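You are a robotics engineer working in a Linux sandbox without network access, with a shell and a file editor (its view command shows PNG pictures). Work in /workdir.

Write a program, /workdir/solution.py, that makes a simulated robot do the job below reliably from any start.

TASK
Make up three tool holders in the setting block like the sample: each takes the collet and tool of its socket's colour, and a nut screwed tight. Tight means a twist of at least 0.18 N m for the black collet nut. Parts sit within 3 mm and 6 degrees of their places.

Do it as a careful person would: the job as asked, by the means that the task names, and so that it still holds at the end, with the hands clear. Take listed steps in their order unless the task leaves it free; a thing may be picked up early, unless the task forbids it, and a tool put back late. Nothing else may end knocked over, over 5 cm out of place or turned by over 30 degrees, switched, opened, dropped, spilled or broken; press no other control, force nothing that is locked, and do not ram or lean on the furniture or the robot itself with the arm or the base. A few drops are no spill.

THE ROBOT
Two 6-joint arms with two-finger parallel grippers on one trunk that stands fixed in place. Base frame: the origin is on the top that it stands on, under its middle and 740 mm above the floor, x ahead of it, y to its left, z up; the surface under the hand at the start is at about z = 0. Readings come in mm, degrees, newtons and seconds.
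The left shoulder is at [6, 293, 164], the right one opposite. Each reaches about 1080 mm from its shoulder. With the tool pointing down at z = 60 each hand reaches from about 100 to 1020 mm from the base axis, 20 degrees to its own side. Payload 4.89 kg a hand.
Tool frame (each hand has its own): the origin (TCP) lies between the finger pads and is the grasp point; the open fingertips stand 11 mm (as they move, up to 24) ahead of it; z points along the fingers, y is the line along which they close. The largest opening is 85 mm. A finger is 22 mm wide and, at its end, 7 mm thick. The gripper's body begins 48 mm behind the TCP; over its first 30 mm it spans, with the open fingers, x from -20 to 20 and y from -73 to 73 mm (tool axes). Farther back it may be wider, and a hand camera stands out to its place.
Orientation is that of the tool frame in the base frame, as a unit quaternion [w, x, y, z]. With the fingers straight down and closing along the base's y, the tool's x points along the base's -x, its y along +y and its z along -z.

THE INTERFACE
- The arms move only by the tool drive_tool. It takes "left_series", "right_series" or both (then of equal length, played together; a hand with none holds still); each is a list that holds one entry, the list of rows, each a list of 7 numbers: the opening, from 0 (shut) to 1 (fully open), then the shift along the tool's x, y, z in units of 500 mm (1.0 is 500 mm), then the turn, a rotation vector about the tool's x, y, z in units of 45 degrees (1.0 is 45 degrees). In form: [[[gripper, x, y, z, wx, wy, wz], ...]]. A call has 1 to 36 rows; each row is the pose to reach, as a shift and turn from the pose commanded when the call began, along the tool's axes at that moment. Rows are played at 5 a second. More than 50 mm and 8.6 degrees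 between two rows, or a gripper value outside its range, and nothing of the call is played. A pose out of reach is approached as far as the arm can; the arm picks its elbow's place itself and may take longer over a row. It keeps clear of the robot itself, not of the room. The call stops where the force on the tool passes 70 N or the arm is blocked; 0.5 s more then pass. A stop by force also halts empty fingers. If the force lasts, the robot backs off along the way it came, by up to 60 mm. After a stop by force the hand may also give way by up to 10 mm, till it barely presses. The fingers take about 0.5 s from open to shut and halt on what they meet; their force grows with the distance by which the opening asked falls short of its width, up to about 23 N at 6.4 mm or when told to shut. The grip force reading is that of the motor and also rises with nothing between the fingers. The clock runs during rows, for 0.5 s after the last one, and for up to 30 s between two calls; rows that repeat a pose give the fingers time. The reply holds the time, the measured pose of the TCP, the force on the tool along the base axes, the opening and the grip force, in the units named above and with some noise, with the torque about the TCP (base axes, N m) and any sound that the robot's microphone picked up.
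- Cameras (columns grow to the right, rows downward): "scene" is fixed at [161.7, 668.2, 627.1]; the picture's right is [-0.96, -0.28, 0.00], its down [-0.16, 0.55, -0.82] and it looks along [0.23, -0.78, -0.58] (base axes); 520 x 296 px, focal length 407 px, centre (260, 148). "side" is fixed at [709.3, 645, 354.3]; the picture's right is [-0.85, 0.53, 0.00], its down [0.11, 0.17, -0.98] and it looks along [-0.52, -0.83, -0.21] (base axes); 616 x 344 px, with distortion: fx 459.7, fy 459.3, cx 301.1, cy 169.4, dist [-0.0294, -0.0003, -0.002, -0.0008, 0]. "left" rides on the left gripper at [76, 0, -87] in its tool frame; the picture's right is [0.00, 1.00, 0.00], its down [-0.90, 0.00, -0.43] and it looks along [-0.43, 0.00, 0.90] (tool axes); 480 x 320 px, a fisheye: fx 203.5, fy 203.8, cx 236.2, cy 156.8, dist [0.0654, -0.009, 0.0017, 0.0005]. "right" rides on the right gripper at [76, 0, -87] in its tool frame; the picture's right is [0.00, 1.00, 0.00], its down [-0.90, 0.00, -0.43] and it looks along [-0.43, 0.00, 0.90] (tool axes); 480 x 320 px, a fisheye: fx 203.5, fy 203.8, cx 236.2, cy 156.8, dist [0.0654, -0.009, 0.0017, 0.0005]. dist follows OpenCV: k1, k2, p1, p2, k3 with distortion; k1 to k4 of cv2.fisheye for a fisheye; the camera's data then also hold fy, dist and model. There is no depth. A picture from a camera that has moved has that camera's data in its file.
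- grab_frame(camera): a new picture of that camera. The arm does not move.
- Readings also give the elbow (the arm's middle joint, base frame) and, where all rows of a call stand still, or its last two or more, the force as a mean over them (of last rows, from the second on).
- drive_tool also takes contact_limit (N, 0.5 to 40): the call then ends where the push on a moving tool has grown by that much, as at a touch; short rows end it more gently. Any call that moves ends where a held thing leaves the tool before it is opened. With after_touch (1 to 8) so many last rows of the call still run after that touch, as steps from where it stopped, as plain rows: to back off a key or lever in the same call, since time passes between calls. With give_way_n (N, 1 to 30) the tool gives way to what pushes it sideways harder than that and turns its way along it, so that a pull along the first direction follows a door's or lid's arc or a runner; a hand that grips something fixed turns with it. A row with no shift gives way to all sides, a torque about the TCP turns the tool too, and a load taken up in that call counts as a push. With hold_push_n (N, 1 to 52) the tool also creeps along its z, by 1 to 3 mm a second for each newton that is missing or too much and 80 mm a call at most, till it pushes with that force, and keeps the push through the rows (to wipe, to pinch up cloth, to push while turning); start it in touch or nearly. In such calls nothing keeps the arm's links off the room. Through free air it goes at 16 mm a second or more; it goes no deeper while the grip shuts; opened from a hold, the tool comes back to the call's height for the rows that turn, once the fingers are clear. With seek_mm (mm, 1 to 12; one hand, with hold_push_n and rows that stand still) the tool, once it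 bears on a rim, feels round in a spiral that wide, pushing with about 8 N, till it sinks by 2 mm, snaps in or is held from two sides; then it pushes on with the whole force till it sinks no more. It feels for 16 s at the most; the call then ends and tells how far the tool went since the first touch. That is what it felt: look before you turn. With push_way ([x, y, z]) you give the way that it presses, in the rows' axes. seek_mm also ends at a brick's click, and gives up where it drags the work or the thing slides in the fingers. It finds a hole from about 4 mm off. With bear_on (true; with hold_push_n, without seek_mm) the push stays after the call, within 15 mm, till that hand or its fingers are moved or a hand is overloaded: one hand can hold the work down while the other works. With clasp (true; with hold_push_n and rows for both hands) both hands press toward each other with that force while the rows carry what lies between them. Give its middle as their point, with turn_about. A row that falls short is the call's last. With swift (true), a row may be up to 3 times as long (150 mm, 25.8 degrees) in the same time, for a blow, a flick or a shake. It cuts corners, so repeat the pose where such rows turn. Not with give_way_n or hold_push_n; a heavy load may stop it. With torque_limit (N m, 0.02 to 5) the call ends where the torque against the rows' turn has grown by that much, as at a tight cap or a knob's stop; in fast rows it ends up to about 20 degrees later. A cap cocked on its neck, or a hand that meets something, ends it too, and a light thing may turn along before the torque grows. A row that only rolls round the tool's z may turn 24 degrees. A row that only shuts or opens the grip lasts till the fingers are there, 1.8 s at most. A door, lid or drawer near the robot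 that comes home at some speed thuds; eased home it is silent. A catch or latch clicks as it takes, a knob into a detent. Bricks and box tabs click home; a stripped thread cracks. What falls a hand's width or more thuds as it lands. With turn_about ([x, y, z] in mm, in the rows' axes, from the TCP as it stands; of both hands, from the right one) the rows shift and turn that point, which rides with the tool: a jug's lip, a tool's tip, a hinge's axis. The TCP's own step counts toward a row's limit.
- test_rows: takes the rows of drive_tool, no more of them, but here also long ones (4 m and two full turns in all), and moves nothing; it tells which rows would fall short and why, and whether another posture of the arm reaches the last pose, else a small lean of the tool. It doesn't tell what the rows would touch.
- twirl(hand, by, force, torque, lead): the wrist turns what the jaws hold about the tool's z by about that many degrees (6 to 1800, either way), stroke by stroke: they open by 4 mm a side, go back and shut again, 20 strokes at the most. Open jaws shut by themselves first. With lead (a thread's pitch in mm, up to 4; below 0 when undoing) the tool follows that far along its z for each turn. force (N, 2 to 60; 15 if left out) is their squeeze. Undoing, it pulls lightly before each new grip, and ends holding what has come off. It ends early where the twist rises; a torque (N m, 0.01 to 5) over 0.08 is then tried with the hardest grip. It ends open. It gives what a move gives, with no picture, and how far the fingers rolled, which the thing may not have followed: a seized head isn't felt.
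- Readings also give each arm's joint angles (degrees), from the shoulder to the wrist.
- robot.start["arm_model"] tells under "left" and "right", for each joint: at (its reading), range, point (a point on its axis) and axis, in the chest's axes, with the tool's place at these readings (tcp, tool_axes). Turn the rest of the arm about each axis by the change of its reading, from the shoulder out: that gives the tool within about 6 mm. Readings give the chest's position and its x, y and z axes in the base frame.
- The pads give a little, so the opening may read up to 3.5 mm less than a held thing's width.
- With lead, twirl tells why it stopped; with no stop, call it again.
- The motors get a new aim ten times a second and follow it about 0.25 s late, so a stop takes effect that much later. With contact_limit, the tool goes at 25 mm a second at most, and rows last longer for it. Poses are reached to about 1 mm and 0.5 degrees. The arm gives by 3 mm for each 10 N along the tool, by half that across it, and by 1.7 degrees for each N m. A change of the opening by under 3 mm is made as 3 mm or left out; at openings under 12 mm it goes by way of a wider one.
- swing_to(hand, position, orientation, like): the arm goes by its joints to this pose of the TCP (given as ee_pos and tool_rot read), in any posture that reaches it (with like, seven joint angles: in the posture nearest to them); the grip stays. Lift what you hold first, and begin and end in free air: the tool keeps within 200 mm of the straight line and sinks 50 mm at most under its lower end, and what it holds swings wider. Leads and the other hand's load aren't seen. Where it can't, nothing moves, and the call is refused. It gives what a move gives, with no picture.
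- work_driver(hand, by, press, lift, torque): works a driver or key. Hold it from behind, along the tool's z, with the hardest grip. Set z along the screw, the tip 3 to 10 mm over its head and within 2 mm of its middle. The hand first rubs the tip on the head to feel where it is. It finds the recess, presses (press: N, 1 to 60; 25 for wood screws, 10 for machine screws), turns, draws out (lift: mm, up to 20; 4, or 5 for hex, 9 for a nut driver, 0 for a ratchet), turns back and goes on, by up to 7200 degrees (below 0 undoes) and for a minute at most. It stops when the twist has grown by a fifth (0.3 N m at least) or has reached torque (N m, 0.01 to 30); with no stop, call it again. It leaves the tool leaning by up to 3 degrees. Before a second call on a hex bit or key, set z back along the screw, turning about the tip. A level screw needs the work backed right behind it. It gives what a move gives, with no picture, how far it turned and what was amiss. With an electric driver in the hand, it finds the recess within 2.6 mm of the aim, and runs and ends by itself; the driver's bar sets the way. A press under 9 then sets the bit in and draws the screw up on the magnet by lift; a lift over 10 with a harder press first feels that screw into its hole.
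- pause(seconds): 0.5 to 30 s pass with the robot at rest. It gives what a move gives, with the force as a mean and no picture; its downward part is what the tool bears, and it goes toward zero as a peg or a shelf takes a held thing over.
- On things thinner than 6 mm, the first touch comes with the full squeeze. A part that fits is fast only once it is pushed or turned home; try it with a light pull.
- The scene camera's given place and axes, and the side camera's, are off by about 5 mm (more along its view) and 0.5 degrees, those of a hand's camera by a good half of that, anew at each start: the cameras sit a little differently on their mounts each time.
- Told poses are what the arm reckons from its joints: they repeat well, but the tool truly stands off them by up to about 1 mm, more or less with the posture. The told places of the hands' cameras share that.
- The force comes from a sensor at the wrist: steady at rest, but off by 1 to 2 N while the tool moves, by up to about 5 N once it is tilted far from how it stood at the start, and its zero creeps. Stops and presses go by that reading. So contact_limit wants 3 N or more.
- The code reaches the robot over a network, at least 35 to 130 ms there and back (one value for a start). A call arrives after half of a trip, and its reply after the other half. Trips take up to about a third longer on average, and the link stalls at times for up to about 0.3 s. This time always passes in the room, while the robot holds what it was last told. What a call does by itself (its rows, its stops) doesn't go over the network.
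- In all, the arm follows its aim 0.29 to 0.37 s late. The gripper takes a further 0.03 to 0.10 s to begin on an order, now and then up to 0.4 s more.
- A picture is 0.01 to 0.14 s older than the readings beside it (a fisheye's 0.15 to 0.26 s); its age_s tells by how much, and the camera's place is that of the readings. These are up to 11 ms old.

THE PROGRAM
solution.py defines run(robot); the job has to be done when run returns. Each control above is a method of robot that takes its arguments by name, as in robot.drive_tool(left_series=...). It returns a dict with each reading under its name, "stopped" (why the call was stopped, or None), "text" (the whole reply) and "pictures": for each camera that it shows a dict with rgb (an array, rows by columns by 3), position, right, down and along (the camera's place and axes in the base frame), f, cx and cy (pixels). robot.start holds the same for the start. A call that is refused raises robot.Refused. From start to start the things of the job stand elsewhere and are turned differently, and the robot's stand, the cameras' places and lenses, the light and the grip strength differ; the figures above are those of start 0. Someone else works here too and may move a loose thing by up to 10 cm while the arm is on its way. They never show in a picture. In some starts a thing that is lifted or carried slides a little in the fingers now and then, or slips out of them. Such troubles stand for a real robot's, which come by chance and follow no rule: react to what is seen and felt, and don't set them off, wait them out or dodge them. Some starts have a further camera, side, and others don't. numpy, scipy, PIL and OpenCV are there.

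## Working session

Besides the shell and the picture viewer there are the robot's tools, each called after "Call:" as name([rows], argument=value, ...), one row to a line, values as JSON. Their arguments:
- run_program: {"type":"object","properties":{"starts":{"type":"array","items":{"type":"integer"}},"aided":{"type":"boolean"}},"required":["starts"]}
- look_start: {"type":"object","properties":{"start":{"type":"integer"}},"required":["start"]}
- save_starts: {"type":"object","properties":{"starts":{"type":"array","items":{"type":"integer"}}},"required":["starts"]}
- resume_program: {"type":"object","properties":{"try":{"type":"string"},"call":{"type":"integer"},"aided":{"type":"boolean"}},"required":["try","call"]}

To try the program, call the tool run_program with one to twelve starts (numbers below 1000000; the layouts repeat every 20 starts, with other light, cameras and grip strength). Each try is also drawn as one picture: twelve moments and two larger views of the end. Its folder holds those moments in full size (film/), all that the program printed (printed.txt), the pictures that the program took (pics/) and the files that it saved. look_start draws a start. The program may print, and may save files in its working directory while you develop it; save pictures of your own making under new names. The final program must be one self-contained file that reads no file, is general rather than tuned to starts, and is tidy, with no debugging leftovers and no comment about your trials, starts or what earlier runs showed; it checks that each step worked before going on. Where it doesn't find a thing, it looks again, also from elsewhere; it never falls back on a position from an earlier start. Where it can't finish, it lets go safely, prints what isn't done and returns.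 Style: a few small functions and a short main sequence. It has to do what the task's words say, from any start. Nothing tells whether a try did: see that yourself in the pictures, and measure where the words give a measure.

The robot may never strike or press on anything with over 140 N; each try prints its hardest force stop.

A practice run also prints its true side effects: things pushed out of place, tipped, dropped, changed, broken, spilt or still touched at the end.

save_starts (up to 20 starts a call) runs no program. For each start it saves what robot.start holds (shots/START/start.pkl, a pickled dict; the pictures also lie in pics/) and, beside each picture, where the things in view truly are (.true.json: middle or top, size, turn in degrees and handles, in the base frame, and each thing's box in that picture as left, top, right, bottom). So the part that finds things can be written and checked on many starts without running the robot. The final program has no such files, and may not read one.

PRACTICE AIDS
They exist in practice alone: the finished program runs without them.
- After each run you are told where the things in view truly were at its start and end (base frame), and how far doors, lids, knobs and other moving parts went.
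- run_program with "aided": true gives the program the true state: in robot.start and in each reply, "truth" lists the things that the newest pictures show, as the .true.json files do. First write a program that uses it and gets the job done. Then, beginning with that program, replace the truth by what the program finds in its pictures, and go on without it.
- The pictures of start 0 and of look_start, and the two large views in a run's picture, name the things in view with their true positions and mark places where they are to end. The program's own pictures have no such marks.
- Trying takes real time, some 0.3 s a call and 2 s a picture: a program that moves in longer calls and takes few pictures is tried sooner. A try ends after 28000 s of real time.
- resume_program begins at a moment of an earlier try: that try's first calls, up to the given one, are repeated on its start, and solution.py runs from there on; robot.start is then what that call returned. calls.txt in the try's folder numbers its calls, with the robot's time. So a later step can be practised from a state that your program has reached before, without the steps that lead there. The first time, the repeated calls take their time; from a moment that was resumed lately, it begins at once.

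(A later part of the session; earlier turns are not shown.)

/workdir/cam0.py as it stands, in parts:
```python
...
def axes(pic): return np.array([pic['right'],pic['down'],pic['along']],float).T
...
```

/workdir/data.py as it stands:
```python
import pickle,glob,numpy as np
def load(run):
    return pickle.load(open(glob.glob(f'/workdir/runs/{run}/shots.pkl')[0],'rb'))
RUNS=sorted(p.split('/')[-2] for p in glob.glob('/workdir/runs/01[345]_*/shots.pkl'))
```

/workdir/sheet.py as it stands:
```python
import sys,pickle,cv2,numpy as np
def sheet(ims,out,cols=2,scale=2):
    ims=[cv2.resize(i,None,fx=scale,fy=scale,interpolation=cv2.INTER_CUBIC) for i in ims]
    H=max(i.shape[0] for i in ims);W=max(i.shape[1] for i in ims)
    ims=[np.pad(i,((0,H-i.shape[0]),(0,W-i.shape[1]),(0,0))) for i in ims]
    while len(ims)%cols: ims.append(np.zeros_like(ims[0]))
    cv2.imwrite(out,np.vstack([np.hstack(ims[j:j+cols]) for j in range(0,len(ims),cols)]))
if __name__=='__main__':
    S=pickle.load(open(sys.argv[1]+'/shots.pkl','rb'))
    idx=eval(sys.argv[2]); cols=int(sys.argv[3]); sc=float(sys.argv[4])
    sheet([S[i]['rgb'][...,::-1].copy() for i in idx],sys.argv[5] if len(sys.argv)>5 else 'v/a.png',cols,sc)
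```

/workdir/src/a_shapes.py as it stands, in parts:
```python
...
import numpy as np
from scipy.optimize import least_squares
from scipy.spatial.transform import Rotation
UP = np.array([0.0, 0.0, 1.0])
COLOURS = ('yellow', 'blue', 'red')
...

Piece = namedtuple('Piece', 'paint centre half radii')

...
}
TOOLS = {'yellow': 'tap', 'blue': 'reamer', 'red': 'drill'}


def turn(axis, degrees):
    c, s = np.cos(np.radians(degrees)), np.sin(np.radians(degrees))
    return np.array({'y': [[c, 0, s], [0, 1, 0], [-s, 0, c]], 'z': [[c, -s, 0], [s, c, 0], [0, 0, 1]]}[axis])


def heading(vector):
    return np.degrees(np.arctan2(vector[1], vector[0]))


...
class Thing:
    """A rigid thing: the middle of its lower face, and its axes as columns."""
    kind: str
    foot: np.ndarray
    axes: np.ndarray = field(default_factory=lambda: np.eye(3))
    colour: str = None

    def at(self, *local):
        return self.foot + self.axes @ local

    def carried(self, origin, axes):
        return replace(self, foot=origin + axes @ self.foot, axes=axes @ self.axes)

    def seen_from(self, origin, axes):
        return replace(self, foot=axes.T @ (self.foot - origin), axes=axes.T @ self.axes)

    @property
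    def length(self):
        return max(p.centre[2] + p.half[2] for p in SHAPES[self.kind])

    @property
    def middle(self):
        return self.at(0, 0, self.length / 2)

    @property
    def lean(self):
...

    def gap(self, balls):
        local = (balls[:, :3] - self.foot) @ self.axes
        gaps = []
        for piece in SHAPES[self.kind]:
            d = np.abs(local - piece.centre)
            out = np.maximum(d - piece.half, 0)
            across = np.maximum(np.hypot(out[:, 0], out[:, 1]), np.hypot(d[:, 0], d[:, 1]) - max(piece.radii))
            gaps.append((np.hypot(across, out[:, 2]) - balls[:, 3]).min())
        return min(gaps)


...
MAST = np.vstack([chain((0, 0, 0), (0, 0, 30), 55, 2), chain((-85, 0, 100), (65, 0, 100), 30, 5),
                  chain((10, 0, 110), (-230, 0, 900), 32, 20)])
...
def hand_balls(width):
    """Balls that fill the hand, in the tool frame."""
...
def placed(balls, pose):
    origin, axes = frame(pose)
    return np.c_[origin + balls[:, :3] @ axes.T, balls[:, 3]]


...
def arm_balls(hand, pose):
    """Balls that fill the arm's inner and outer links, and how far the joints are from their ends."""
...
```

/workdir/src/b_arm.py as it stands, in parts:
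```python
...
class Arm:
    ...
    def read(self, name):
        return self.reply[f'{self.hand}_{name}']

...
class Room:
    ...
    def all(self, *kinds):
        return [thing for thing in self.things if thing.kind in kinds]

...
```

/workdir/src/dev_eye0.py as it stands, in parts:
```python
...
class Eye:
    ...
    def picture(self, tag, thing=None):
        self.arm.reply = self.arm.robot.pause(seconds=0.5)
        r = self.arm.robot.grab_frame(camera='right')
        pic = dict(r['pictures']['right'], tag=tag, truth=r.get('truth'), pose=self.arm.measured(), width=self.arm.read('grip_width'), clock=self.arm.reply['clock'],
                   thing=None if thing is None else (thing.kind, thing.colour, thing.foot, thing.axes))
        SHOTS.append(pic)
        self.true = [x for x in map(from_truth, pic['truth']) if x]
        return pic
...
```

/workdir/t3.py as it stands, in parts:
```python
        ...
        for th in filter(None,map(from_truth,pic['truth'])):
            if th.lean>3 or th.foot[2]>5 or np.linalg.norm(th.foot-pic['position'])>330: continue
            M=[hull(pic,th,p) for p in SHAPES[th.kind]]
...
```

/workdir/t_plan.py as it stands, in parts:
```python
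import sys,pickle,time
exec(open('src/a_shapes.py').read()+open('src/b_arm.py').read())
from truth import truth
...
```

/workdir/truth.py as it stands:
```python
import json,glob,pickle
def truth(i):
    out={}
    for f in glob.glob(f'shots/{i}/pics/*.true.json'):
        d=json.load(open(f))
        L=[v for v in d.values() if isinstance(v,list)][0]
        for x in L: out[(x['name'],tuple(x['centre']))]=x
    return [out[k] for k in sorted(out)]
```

```bash
cd /workdir/src && python3 - <<'EOF'
s=open('a_shapes.py').read()
a=s.index("Piece = namedtuple"); b=s.index("TOOLS = {")
s=s[:a]+'''Piece = namedtuple('Piece', 'paint centre half radius corners')


def rod(paint, z0, z1, r0, r1=None, limits=(np.inf, np.inf), at=(0, 0)):
    """A cylinder or cone along z, cut off flat at the limits in x and y."""
    ring = np.c_[np.cos(np.arange(32) * np.pi / 16), np.sin(np.arange(32) * np.pi / 16)]
    corners = np.vstack([np.c_[np.clip(r * ring, np.negative(limits), limits) + at, np.full(32, z)]
                         for z, r in ((z0, r0), (z1, r1 or r0))])
    return Piece(paint, np.array([*at, (z0 + z1) / 2]), np.ptp(corners, axis=0) / 2, max(r0, r1 or r0), corners)


def box(paint, z0, z1, half_x, half_y, at=(0, 0)):
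    return rod(paint, z0, z1, 1.15 * np.hypot(half_x, half_y), limits=(half_x, half_y), at=at)


def tool_shape(paint, radius, length):
    return [rod('own', 35, 44, radius), rod(paint, 0, 17, radius), rod(paint, 17, 35, radius), rod(paint, 44, length - 1, radius)]


# The first piece of each shape is the one by which it is spotted.
SOCKET_PITCH = 72
SHAPES = {
    'holder': [rod('dark', 33, 48, 22, limits=(22, 18)), rod('steel', 0, 33, 7.5, 12.7), rod('steel', 48, 74, 14)],
    'collet': [rod('own', 23, 33, 11), rod('steel', 0, 23, 8, 11), rod('dark', 33, 33.1, 5)],
    'nut': [rod('dark', 0, 17, 19), rod('dark', 17, 23, 19, 14)],
    'tap': tool_shape('dark', 4, 76),
    'reamer': tool_shape('steel', 5, 82),
    'drill': tool_shape('yellow', 6, 88),
    'socket': [box('own', 41, 47, 13, 6, at=(0, 24.75)), box('own', 41, 47, 13, 6, at=(0, -24.75)),
               box('grey', 0, 41, 36, 32), rod('dark', 41, 41.1, 13.5)],
    'tab': [box('grey', 0, 8, 9, 20), rod('dark', 8, 12, 6)],
    'rack': [box('white', 0, 40, 100, 32)],
    'stand': [box('white', 0, 22, 75, 48)],
    'sample': [box('grey', 0, 8, 50, 50), box('grey', 8, 46, 30, 30), rod('dark', 46, 105, 21), rod('yellow', 105, 150, 6)],
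    'can': [rod('red', 130, 178, 33), rod('white', 0, 130, 33)],
}
'''+s[b:]
s=s.replace("- max(piece.radii))","- piece.radius)")
s=s.replace("from scipy.optimize import least_squares","from scipy.optimize import least_squares, minimize")
s=s.replace("    colour: str = None\n","    colour: str = None\n\n    def paint(self, piece):\n        return self.colour if piece.paint == 'own' else piece.paint\n")
open('a_shapes.py','w').write(s)
EOF
cat > c_sight.py <<'EOF'


# ---------------------------------------------------------------- pictures

# Brightness, red less green and blue less green, as logarithms relative to the bench: means, then spreads.
PAINTS = {
    'bench': (-0.08, 0.00, 0.00, 0.30, 0.03, 0.03), 'dark': (-0.80, 0.17, 0.15, 0.40, 0.05, 0.05),
    'grey': (0.10, 0.19, 0.14, 0.30, 0.04, 0.04), 'white': (0.60, 0.25, 0.08, 0.25, 0.04, 0.04),
    'steel': (0.05, 0.20, 0.11, 0.50, 0.05, 0.05), 'red': (-0.15, 0.95, 0.03, 0.35, 0.25, 0.10),
    'blue': (-0.10, -0.18, 0.52, 0.35, 0.15, 0.12), 'yellow': (0.00, 0.37, -0.80, 0.40, 0.10, 0.25),
}
PAINT_INDEX = {name: i for i, name in enumerate(PAINTS)}
MEANS, SPREADS = np.hsplit(np.array(list(PAINTS.values()), np.float32), 2)


def draw(canvas, pixels, value):
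    cv2.fillConvexPoly(canvas, cv2.convexHull(np.round(pixels * 16).astype(np.int32)), value, shift=4)


class View:
    """A picture of the fisheye camera, with its colours taken relative to the bench's green."""

    def __init__(self, picture, robot_balls, mount):
        self.picture = picture
        self.remount(mount)
        logs = np.log(cv2.GaussianBlur(picture['rgb'], (0, 0), 0.6).astype(np.float32) + 10)
        rows, columns = np.indices(logs.shape[:2])
        self.open = (np.hypot(columns - picture['cx'], rows - picture['cy']) < 228).astype(np.uint8)
        for ball in robot_balls:
            offset = ball[:3] - self.position
            size = (ball[3] + 1) / np.linalg.norm(offset)
            if size < 0.8 and offset @ self.axes[:, 2] > 0:
                cv2.circle(self.open, tuple(self.project(ball[:3]).round().astype(int)), round(1.08 * picture['f'] * np.arcsin(size)), 0, -1)
        green = (logs[..., 1] - logs[..., [0, 2]].mean(axis=2)) * self.open
        greenish = (green > 0.6 * np.percentile(green, 80)) & (logs[..., 1] > logs[..., [0, 2]].max(axis=2))
        logs -= np.median(logs[greenish], axis=0)
        self.colours = np.dstack([logs.mean(axis=2), logs[..., 0] - logs[..., 1], logs[..., 2] - logs[..., 1]])
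        self.paints = np.argmin([(((self.colours - m) / s) ** 2).sum(axis=2) for m, s in zip(MEANS, SPREADS)], axis=0)

    def remount(self, mount):
        """Corrects the told place of the camera by a shift and a turn along its own axes."""
        told = np.array([self.picture[name] for name in ('right', 'down', 'along')], float).T
        self.position = self.picture['position'] + told @ mount[:3]
        self.axes = told @ Rotation.from_rotvec(mount[3:], degrees=True).as_matrix()

    def lens(self, angle):
        return 1 + np.polyval([*self.picture['dist'][::-1], 0], angle ** 2)

    def project(self, points):
        local, p = (points - self.position) @ self.axes, self.picture
        off_axis = np.hypot(local[..., :1], local[..., 1:2]) + 1e-9
        angle = np.arctan2(off_axis, local[..., 2:])
        return local[..., :2] * angle * self.lens(angle) / off_axis * [p['f'], p['fy']] + [p['cx'], p['cy']]

    def point(self, pixels, height):
        """Where the rays through these pixels come down to this height."""
        p = self.picture
        flat = (pixels - np.array([p['cx'], p['cy']])) / [p['f'], p['fy']]
        angle = bent = np.hypot(flat[..., :1], flat[..., 1:]) + 1e-9
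        for _ in range(8):
            angle = bent / self.lens(angle)
        rays = np.concatenate([flat / bent * np.sin(angle), np.cos(angle)], axis=-1) @ self.axes.T
        return self.position + rays * (height - self.position[2]) / np.minimum(rays[..., 2:], -1e-3)

    def shows(self, point):
        column, row = self.project(point).round().astype(int)
        return 3 < row < self.open.shape[0] - 3 and 0 < column < self.open.shape[1] and self.open[row, column]

    def blobs(self, paint, known):
        """The middles of the patches of this paint that the known things do not account for."""
        covered = np.zeros_like(self.open)
        for thing in known:
            for piece in SHAPES[thing.kind]:
                if self.axes[:, 2] @ (thing.at(*piece.centre) - self.position) > 0 and (paint not in COLOURS or thing.paint(piece) == paint):
                    draw(covered, self.project(thing.foot + piece.corners @ thing.axes.T), 1)
        mask = (self.paints == PAINT_INDEX[paint]) & (self.open > cv2.dilate(covered, np.ones((3, 3))))
        mask = cv2.morphologyEx(mask.astype(np.uint8), cv2.MORPH_OPEN, np.ones((2, 2) if paint in COLOURS else (3, 3)))
        _, _, stats, middles = cv2.connectedComponentsWithStats(mask)
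        return middles[1:][np.argsort(-stats[1:, cv2.CC_STAT_AREA])]


class Patch:
    """The part of a view round a thing, as a pinhole picture that scores any pose of that thing."""

    def __init__(self, view, thing, known, reach):
        self.position = view.position
        distance = np.linalg.norm(thing.middle - view.position)
        along = (thing.middle - view.position) / distance
        right = np.cross(view.axes[:, 1], along)
        right /= np.linalg.norm(right)
        self.axes = np.c_[right, np.cross(along, right), along]
        half = (thing.radius + reach) / distance
        self.focal = min(3 * view.picture['f'], 90 / half)
        self.centre = int(half * self.focal)
        grid = (np.indices((2 * self.centre + 1,) * 2)[::-1].transpose(1, 2, 0) - self.centre) / self.focal
        pixels = view.project(view.position + along + grid @ self.axes[:, :2].T).astype(np.float32)
        colours = cv2.remap(view.colours, pixels, None, cv2.INTER_LINEAR)
        weight = cv2.remap(view.open, pixels, None, cv2.INTER_NEAREST)
        behind = np.zeros_like(weight)
        for other in sorted(known, key=lambda other: other.foot[2]):
            for piece, outline in self.outlines(other, SHAPES[other.kind]):
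                draw(behind, outline, PAINT_INDEX[other.paint(piece)])
                if other.hides(piece, thing.at(*SHAPES[thing.kind][0].centre), view.position):
                    draw(weight, outline, 0)
        self.weight = weight * np.float32(view.picture['f'] / self.focal) ** 2
        self.colours, self.behind, self.gains = colours, behind, {}

    def outlines(self, thing, pieces):
        """Yields the pieces from back to front, each with its corners in the picture."""
        height = (self.position - thing.foot) @ thing.axes[:, 2]
        turned, shifted = thing.axes.T @ self.axes, (thing.foot - self.position) @ self.axes
        for piece in sorted(pieces, key=lambda piece: -abs(piece.centre[2] - height)):
            local = piece.corners @ turned + shifted
            if local[:, 2].min() > 5:
                yield piece, local[:, :2] / local[:, 2:] * self.focal + self.centre

    def gain(self, paint):
        """From -1 to 1 in each pixel: how much more it looks like this paint than like what is known to be behind."""
        if paint not in self.gains:
            i = PAINT_INDEX[paint]
            spread = SPREADS[i] ** 2 + SPREADS[self.behind] ** 2
            front, back = (np.sqrt(((self.colours - mean) ** 2 / spread).sum(axis=2) + 0.1) for mean in (MEANS[i], MEANS[self.behind]))
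            self.gains[paint] = self.weight * (back - front) / (back + front)
        return self.gains[paint]

    def score(self, thing, pieces):
        """The gain of painting the thing into the picture, and the area over which it would be seen."""
        labels, paints = np.zeros_like(self.behind), sorted({thing.paint(piece) for piece in pieces})
        for piece, outline in self.outlines(thing, pieces):
            draw(labels, outline, 1 + paints.index(thing.paint(piece)))
        return np.array([sum(self.gain(paint)[labels == 1 + i].sum() for i, paint in enumerate(paints)), self.weight[labels > 0].sum()])


# ---------------------------------------------------------------- fitting shapes to pictures

Fit = namedtuple('Fit', 'thing gain match')


def freedoms(thing, across, height, lean=0):
    """Rows of (shift, turn) by which a thing at rest may differ from a guess."""
    rows = [[across, 0, 0, 0, 0, 0], [0, across, 0, 0, 0, 0], [0, 0, height, 0, 0, 0]]
    lying = 20 < thing.lean < 160
    if lying:
        rows += [[0, 0, 0, 0, 0, 25], [0, 0, 0, *np.cross(UP, thing.axes[:, 2]) * lean]]
    else:
        rows += [[0, 0, 0, lean, 0, 0], [0, 0, 0, 0, lean, 0]]
    if thing.kind not in ROUND:
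        rows.append([0, 0, 0, *40 * thing.axes[:, 2]])
    return np.array([row for row in rows if np.any(row)])


class Scorer:
    def __init__(self, views, thing, known, reach=20):
        self.patches = [Patch(view, thing, known, reach) for view in views]
        self.known = known

    def pieces(self, thing):
        """The pieces that are not sunk in something else and do not just mirror the bench."""
        shape = SHAPES[thing.kind]
        if thing.kind in ('holder', 'collet') and thing.lean < 20:
            return shape[:1] + shape[2:]
        if thing.kind in TOOLS.values():
            return [piece for piece in shape if all(other.gap(np.array([[*thing.at(*piece.centre), 0]])) > 0 for other in self.known)]
        return shape

    def score(self, thing, pieces):
        return sum((patch.score(thing, pieces) for patch in self.patches), np.zeros(2))

    def fit(self, thing, rows, rounds=2):
        pieces = self.pieces(thing)

        def loss(amounts):
            return amounts @ amounts - self.score(thing.shifted(amounts @ rows), pieces)[0]

        amounts = np.zeros(len(rows))
        for size in (0.5, 0.12)[:rounds]:
            simplex = amounts + np.vstack([np.zeros(len(rows)), size * np.eye(len(rows))])
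            amounts = minimize(loss, amounts, method='Nelder-Mead', options=dict(initial_simplex=simplex, xatol=size / 12, fatol=np.inf)).x
        thing = thing.shifted(amounts @ rows)
        gain, area = self.score(thing, pieces)
        return Fit(thing, gain, gain / (area + 10))
EOF
python3 - <<'EOF'
s=open('a_shapes.py').read()
s=s.replace('''    @property
    def length(self):''','''    def shifted(self, by):
        """Shifted by the first three numbers and turned about its middle by the last three."""
        turned = cv2.Rodrigues(np.radians(by[3:]))[0]
        return replace(self, foot=self.middle + by[:3] + turned @ (self.foot - self.middle), axes=turned @ self.axes)

    @property
    def radius(self):
        return max(np.linalg.norm(p.corners - [0, 0, self.length / 2], axis=1).max() for p in SHAPES[self.kind])

    @property
    def length(self):''')
s=s.replace('''    def gap(self, balls):''','''    def hides(self, piece, point, eye):
        """Whether the piece may stand between the point and the eye."""
        point, eye = (np.array([point, eye]) - self.foot) @ self.axes - piece.centre
        nearest = np.clip(point, -piece.half, piece.half)
        return (nearest - point) @ (eye - nearest) > 0

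    def gap(self, balls):''')
s=s.replace("TOOLS = {'yellow': 'tap', 'blue': 'reamer', 'red': 'drill'}","TOOLS = {'yellow': 'tap', 'blue': 'reamer', 'red': 'drill'}\nROUND = ('collet', 'nut', 'can', *TOOLS.values())")
open('a_shapes.py','w').write(s)
EOF
cd /workdir && cat > dev.py <<'EOF'
import sys,pickle,time,glob
exec(''.join(open(f'/workdir/src/{n}.py').read() for n in ('a_shapes','b_arm','c_sight')))
import os
if os.path.exists('/workdir/src/d_find.py'): exec(open('/workdir/src/d_find.py').read())
from data import load,RUNS
from sheet import sheet
exec('KIND='+open('/workdir/t_plan.py').read().split('KIND=')[1].split('def layout')[0])
PARK=np.array([-105.0, 870, 350, 110, 0]); BODY=np.vstack([MAST,*arm_balls('left',PARK)[:2]])
def pose5(pic):
    o,A=pic['pose']; return np.r_[o,heading(A[:,1])-90,np.degrees(np.arctan2(A[2,0],-A[2,2]))]
def view(pic,mount=np.zeros(6)):
    p=pose5(pic)
    return View(pic,np.vstack([placed(hand_balls(pic['width']),p),*arm_balls('right',p)[:2],BODY]),mount)
def true_things(pics):
    out=[]
    for pic in pics:
        for t in filter(None,map(from_truth,pic['truth'])):
            if not any(o.kind==t.kind and o.colour==t.colour and np.linalg.norm(o.middle-t.middle)<10 for o in out): out.append(t)
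    return out
def true_block(S):
    s=[t for t in true_things(S[:9]) if t.kind=='sample'][0].foot-[270,0,0]
    return [Thing('socket',s+[0,72*(i-1),0],turn('z',90),c) for i,c in enumerate(COLOURS)]+[Thing('tab',s+[0,117*i,0],turn('z',90)) for i in(-1,1)]
def overlay(v,things,scale=3,crop=None,mask=False,half=45):
    im=v.picture['rgb'][...,::-1].copy()
    if mask: im[v.open==0]=im[v.open==0]//2+np.uint8([60,0,60])
    im=cv2.resize(im,None,fx=scale,fy=scale,interpolation=cv2.INTER_CUBIC)
    for t in things:
        for p in SHAPES[t.kind]:
            P=t.foot+p.corners@t.axes.T
            if ((P-v.position)@v.axes[:,2]).min()>0: cv2.polylines(im,[cv2.convexHull((((v.project(P)+.5)*scale-.5)*16).astype(np.int32))],True,(255,0,255),1,cv2.LINE_AA,4)
    if crop is not None:
        c=((v.project(crop)+.5)*scale).astype(int); h=int(half*scale); c=np.clip(c,0,np.array(im.shape[1::-1])); im=np.pad(im,((h,h),(h,h),(0,0)))[c[1]:c[1]+2*h,c[0]:c[0]+2*h]
    return im
EOF
cat > t4.py <<'EOF'
from dev import *
S=load('015_start127'); t=time.time(); V=[view(S[i]) for i in (0,2,3,7)]; print(time.time()-t)
T=true_things(S[:9])+true_block(S)
ims=[overlay(v,T,1.6,mask=True) for v in V]
pal=np.uint8([[90,140,90],[0,0,0],[150,120,120],[255,255,255],[200,200,0],[0,0,255],[255,0,0],[0,255,255]])
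ims+=[cv2.resize(pal[v.paints],None,fx=1.6,fy=1.6) for v in V[2:]]
sheet(ims,'v/a.png',2,1)
EOF
python3 t4.py
```

```text
0.1947622299194336
```

View /workdir/v/a.png

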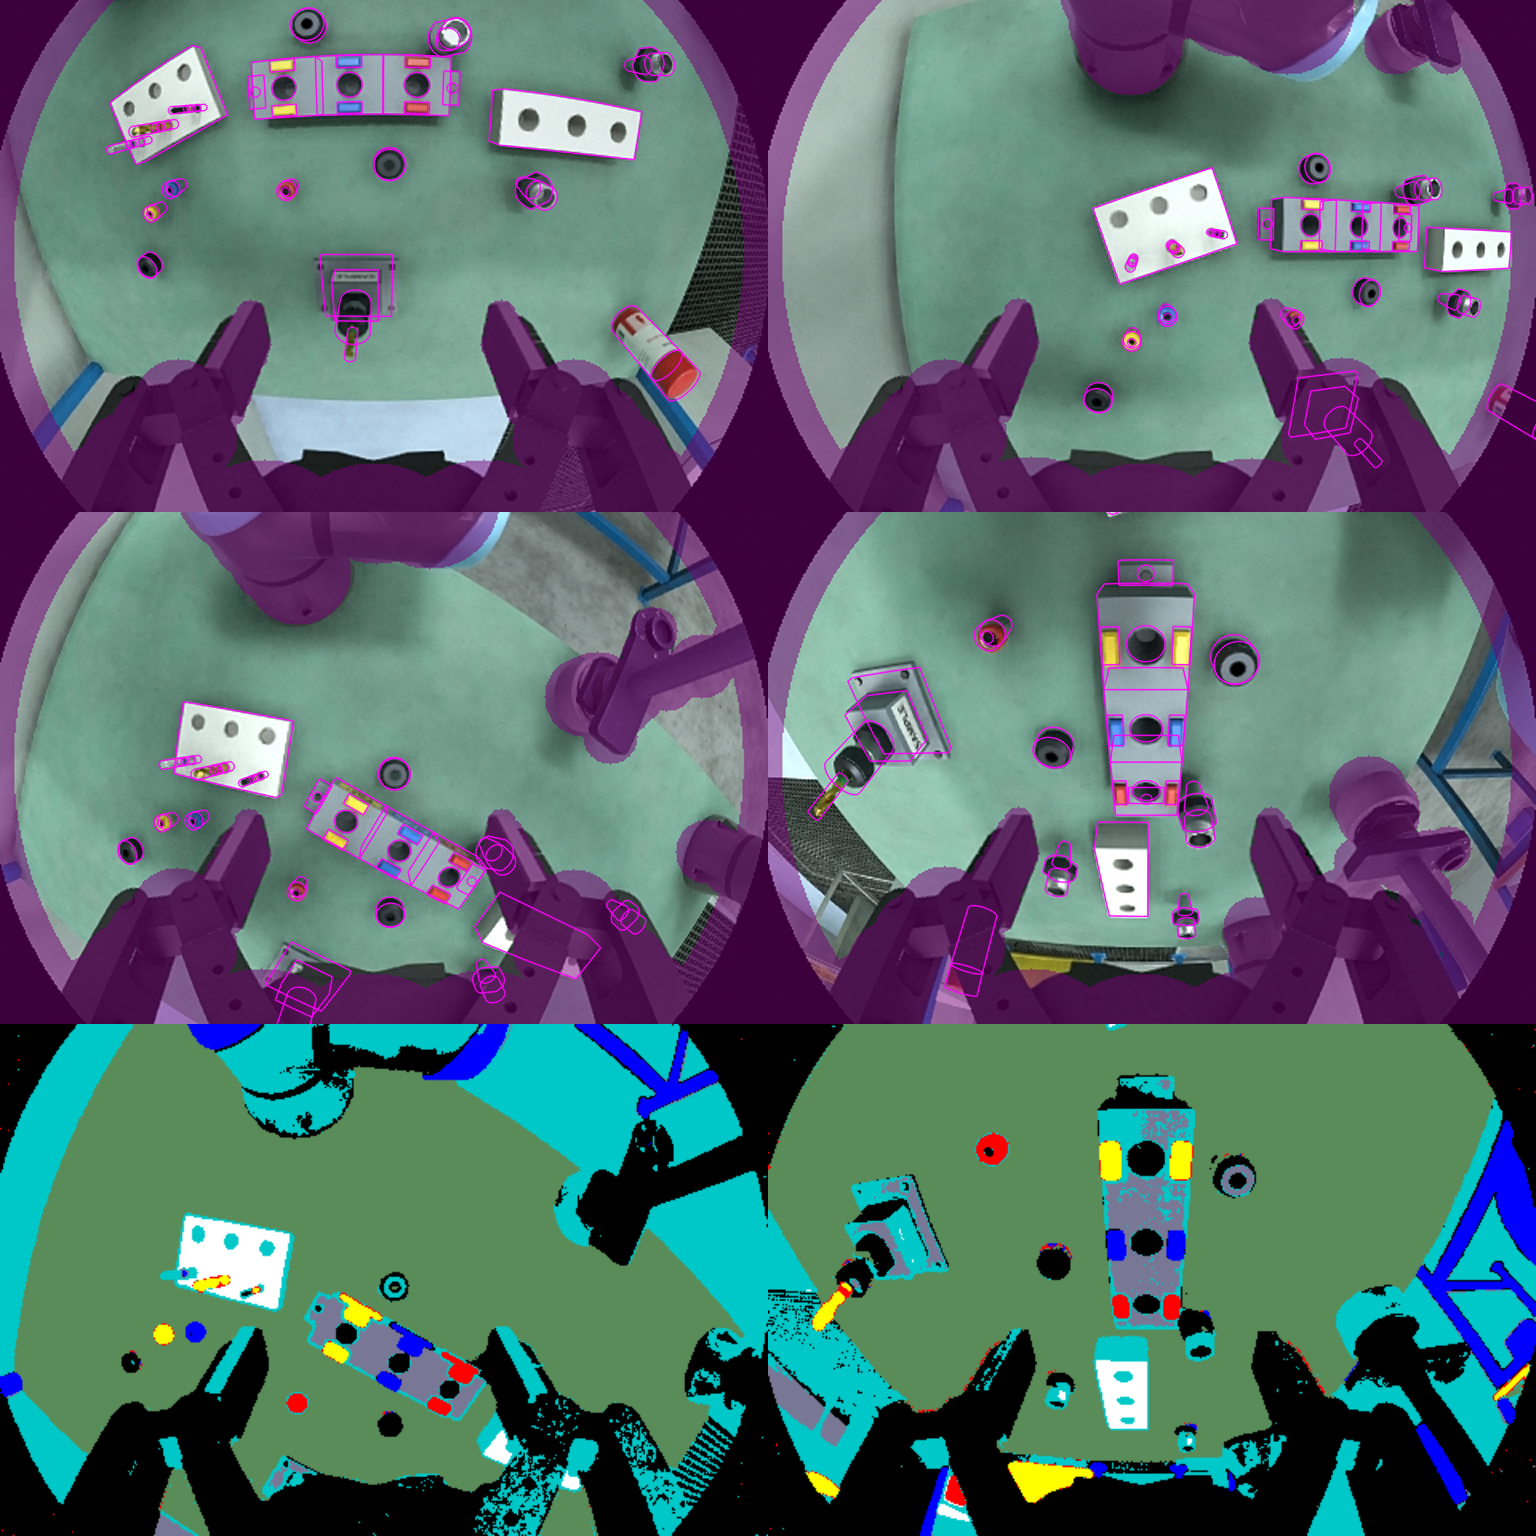

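```bash
cd /workdir; ls; wc -l src/*; cat src/a_shapes.py
```

```text
__pycache__
arm0.py
cam0.py
data.py
dev.py
e1.py
e2.py
e3.py
e4.py
e5.py
e6.py
e7.py
fit0.py
lib0.py
m5.npy
mock.py
pics
runs
sheet.py
shots
solution.py
src
start0
t1.py
t2.py
t3.py
t4.py
t_arm.py
t_plan.py
truth.py
v
  243 src/a_shapes.py
  163 src/b_arm.py
  181 src/c_sight.py
   51 src/dev_eye0.py
  156 src/dev_job0.py
  794 total
"""Makes up three tool holders in the setting block: holder, collet, tool, nut, tightened.

The right arm does the work and sees through its hand camera; the left arm is parked.
Lengths are in mm, angles in degrees. A hand pose is (x, y, z, yaw, tilt), where the
tilt is about the line along which the fingers close.
"""
import heapq
import itertools
from collections import namedtuple
from dataclasses import dataclass, field, replace

import cv2
import numpy as np
from scipy.optimize import least_squares, minimize
from scipy.spatial.transform import Rotation

UP = np.array([0.0, 0.0, 1.0])
COLOURS = ('yellow', 'blue', 'red')


class Trouble(Exception):
    """A step did not go as planned."""


# ---------------------------------------------------------------- shapes

Piece = namedtuple('Piece', 'paint centre half radius corners')


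def rod(paint, z0, z1, r0, r1=None, limits=(np.inf, np.inf), at=(0, 0)):
    """A cylinder or cone along z, cut off flat at the limits in x and y."""
    ring = np.c_[np.cos(np.arange(32) * np.pi / 16), np.sin(np.arange(32) * np.pi / 16)]
    corners = np.vstack([np.c_[np.clip(r * ring, np.negative(limits), limits) + at, np.full(32, z)]
                         for z, r in ((z0, r0), (z1, r1 or r0))])
    return Piece(paint, np.array([*at, (z0 + z1) / 2]), np.ptp(corners, axis=0) / 2, max(r0, r1 or r0), corners)


def box(paint, z0, z1, half_x, half_y, at=(0, 0)):
    return rod(paint, z0, z1, 1.15 * np.hypot(half_x, half_y), limits=(half_x, half_y), at=at)


def tool_shape(paint, radius, length):
    return [rod('own', 35, 44, radius), rod(paint, 0, 17, radius), rod(paint, 17, 35, radius), rod(paint, 44, length - 1, radius)]


# The first piece of each shape is the one by which it is spotted.
SOCKET_PITCH = 72
SHAPES = {
    'holder': [rod('dark', 33, 48, 22, limits=(22, 18)), rod('steel', 0, 33, 7.5, 12.7), rod('steel', 48, 74, 14)],
    'collet': [rod('own', 23, 33, 11), rod('steel', 0, 23, 8, 11), rod('dark', 33, 33.1, 5)],
    'nut': [rod('dark', 0, 17, 19), rod('dark', 17, 23, 19, 14)],
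    'tap': tool_shape('dark', 4, 76),
    'reamer': tool_shape('steel', 5, 82),
    'drill': tool_shape('yellow', 6, 88),
    'socket': [box('own', 41, 47, 13, 6, at=(0, 24.75)), box('own', 41, 47, 13, 6, at=(0, -24.75)),
               box('grey', 0, 41, 36, 32), rod('dark', 41, 41.1, 13.5)],
    'tab': [box('grey', 0, 8, 9, 20), rod('dark', 8, 12, 6)],
    'rack': [box('white', 0, 40, 100, 32)],
    'stand': [box('white', 0, 22, 75, 48)],
    'sample': [box('grey', 0, 8, 50, 50), box('grey', 8, 46, 30, 30), rod('dark', 46, 105, 21), rod('yellow', 105, 150, 6)],
    'can': [rod('red', 130, 178, 33), rod('white', 0, 130, 33)],
}
TOOLS = {'yellow': 'tap', 'blue': 'reamer', 'red': 'drill'}
ROUND = ('collet', 'nut', 'can', *TOOLS.values())


def turn(axis, degrees):
    c, s = np.cos(np.radians(degrees)), np.sin(np.radians(degrees))
    return np.array({'y': [[c, 0, s], [0, 1, 0], [-s, 0, c]], 'z': [[c, -s, 0], [s, c, 0], [0, 0, 1]]}[axis])


def heading(vector):
    return np.degrees(np.arctan2(vector[1], vector[0]))


def wrapped(degrees, period=360):
    return (degrees + period / 2) % period - period / 2


@dataclass(eq=False)
class Thing:
    """A rigid thing: the middle of its lower face, and its axes as columns."""
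    kind: str
    foot: np.ndarray
    axes: np.ndarray = field(default_factory=lambda: np.eye(3))
    colour: str = None

    def paint(self, piece):
        return self.colour if piece.paint == 'own' else piece.paint

    def at(self, *local):
        return self.foot + self.axes @ local

    def carried(self, origin, axes):
        return replace(self, foot=origin + axes @ self.foot, axes=axes @ self.axes)

    def seen_from(self, origin, axes):
        return replace(self, foot=axes.T @ (self.foot - origin), axes=axes.T @ self.axes)

    def shifted(self, by):
        """Shifted by the first three numbers and turned about its middle by the last three."""
        turned = cv2.Rodrigues(np.radians(by[3:]))[0]
        return replace(self, foot=self.middle + by[:3] + turned @ (self.foot - self.middle), axes=turned @ self.axes)

    @property
    def radius(self):
        return max(np.linalg.norm(p.corners - [0, 0, self.length / 2], axis=1).max() for p in SHAPES[self.kind])

    @property
    def length(self):
        return max(p.centre[2] + p.half[2] for p in SHAPES[self.kind])

    @property
    def middle(self):
        return self.at(0, 0, self.length / 2)

    @property
    def lean(self):
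        return np.degrees(np.arccos(np.clip(self.axes[2, 2], -1, 1)))

    def balls(self):
        return np.array([(*self.at(0, 0, p.centre[2] + t * p.half[2]), p.half[0] * 0.9)
                         for p in SHAPES[self.kind] for t in (-0.6, 0, 0.6)])

    def hides(self, piece, point, eye):
        """Whether the piece may stand between the point and the eye."""
        point, eye = (np.array([point, eye]) - self.foot) @ self.axes - piece.centre
        nearest = np.clip(point, -piece.half, piece.half)
        return (nearest - point) @ (eye - nearest) > 0

    def gap(self, balls):
        local = (balls[:, :3] - self.foot) @ self.axes
        gaps = []
        for piece in SHAPES[self.kind]:
            d = np.abs(local - piece.centre)
            out = np.maximum(d - piece.half, 0)
            across = np.maximum(np.hypot(out[:, 0], out[:, 1]), np.hypot(d[:, 0], d[:, 1]) - piece.radius)
            gaps.append((np.hypot(across, out[:, 2]) - balls[:, 3]).min())
        return min(gaps)


# ---------------------------------------------------------------- the robot's body

SHOULDERS = {'right': np.array([60.0, -420, 164]), 'left': np.array([60.0, 420, 164])}
UPPER_ARM, FOREARM, WRIST_OFFSET, HAND_LENGTH = 425, 392, 134, 242


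def chain(a, b, radius, count):
    t = np.arange(count)[:, None] / (count - 1)
    return np.append(a, radius) * (1 - t) + np.append(b, radius) * t


MAST = np.vstack([chain((0, 0, 0), (0, 0, 30), 55, 2), chain((-85, 0, 100), (65, 0, 100), 30, 5),
                  chain((10, 0, 110), (-230, 0, 900), 32, 20)])


def frame(pose):
    return np.array(pose[:3], float), turn('z', pose[3]) @ np.diag([-1.0, 1, -1]) @ turn('y', pose[4])


def backed(pose, distance):
    origin, axes = frame(pose)
    return np.r_[origin - distance * axes[:, 2], pose[3:]]


def raised(pose, height):
    return pose + np.array([0, 0, height, 0, 0])


def fingertip(width):
    return 24.5 - 13.5 * (width / 85) ** 2.6


def hand_balls(width):
    """Balls that fill the hand, in the tool frame."""
    tip, balls = fingertip(width), []
    for side in (-1, 1):
        y = side * (width / 2 + 4)
        balls += [chain((x, y, tip - 3.5), (x, y, tip - 36), 4.2, 6) for x in (-7.5, 0, 7.5)]
        balls += [chain((x, y + side * 7, tip - 48), (x, side * (46 + 0.18 * width), -66), 12, 4) for x in (-8, 8)]
    return np.vstack(balls + [chain((0, -45, -70), (0, 45, -70), 22, 5), chain((0, 0, -105), (0, 0, -225), 41, 5),
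                              [(76, 0, -90, 22), (50, 0, -112, 12), (-45, 0, -100, 24)]])


def placed(balls, pose):
    origin, axes = frame(pose)
    return np.c_[origin + balls[:, :3] @ axes.T, balls[:, 3]]


def wrist_polar(hand, pose):
    """Radius and bearing of the wrist about the arm's base, and the bearing of the arm's plane."""
    offset = backed(pose, HAND_LENGTH)[:3] - SHOULDERS[hand]
    radius, side = np.hypot(*offset[:2]), 1 if hand == 'right' else -1
    return radius, heading(offset), heading(offset) - side * np.degrees(np.arcsin(min(1, WRIST_OFFSET / radius)))


def arm_balls(hand, pose):
    """Balls that fill the arm's inner and outer links, and how far the joints are from their ends."""
    radius, _, plane = wrist_polar(hand, pose)
    shoulder, wrist, side = SHOULDERS[hand], backed(pose, HAND_LENGTH)[:3], 1 if hand == 'right' else -1
    out, inward = (turn('z', plane) * [1, side, 1]).T[:2]
    link = np.cross(frame(pose)[1][:, 2], inward) * side
    link /= np.linalg.norm(link)
    end = wrist - 100 * link - 127 * inward
    ahead, above = (end - shoulder) @ out, (end - shoulder)[2]
    span = np.hypot(ahead, above)
    rise = np.arctan2(above, ahead) + np.arccos(min(1, (UPPER_ARM ** 2 + span ** 2 - FOREARM ** 2) / (2 * UPPER_ARM * span)))
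    elbow = shoulder + UPPER_ARM * (np.cos(rise) * out + np.sin(rise) * UP)
    inner = [chain(shoulder - 160 * UP, shoulder + 20 * UP, 70, 4), chain(shoulder + 60 * inward, shoulder + 150 * inward, 62, 3),
             chain(shoulder + 138 * inward, elbow + 138 * inward, 50, 8), chain(elbow + 30 * inward, elbow + 150 * inward, 58, 3)]
    outer = [chain(elbow + 7 * inward, end, 40, 9), chain(end - 15 * inward, end + 120 * inward, 42, 4),
             chain(wrist - 110 * link, wrist, 42, 4)]
    return np.vstack(inner), np.vstack(outer), min(radius - 200, span - 170, 795 - span, 160 - abs(wrapped(pose[3] - plane)))


def ball_gap(a, b):
    return (np.linalg.norm(a[:, None, :3] - b[:, :3], axis=2) - a[:, None, 3] - b[:, 3]).min()


def sweep(hand, start, goal, bulge=0):
    """Poses from start to goal round the arm's base, so that the wrist never winds past its stop."""
    def polar(pose):
        radius, bearing, plane = wrist_polar(hand, pose)
        return np.array([radius, bearing, pose[2], plane - bearing + wrapped(pose[3] - plane), pose[4]])

    poses = []
    for t in np.linspace(0, 1, 12):
        radius, bearing, z, yaw, tilt = polar(start) * (1 - t) + polar(goal) * t
        wrist = SHOULDERS[hand] + (radius + bulge * np.sin(np.pi * t)) * turn('z', bearing)[:, 0]
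        x, y = backed(np.r_[wrist, bearing + yaw, tilt], -HAND_LENGTH)[:2]
        poses.append(np.array([x, y, z, bearing + yaw, tilt]))
    return poses


def spaced(poses, step):
    """The way through the poses, in even steps of at most this length and 8 degrees."""
    way = np.array(poses)
    way[:, 3] = np.unwrap(way[:, 3], period=360)
    legs = np.diff(way, axis=0)
    steps = np.maximum(np.linalg.norm(legs[:, :3], axis=1) / step, np.hypot(legs[:, 3], legs[:, 4]) / 8)
    marks = np.r_[0, np.cumsum(steps + 1e-6)]
    stops = np.linspace(0, marks[-1], int(np.ceil(marks[-1])) + 1)[1:]
    return list(np.array([np.interp(stops, marks, column) for column in way.T]).T)
```

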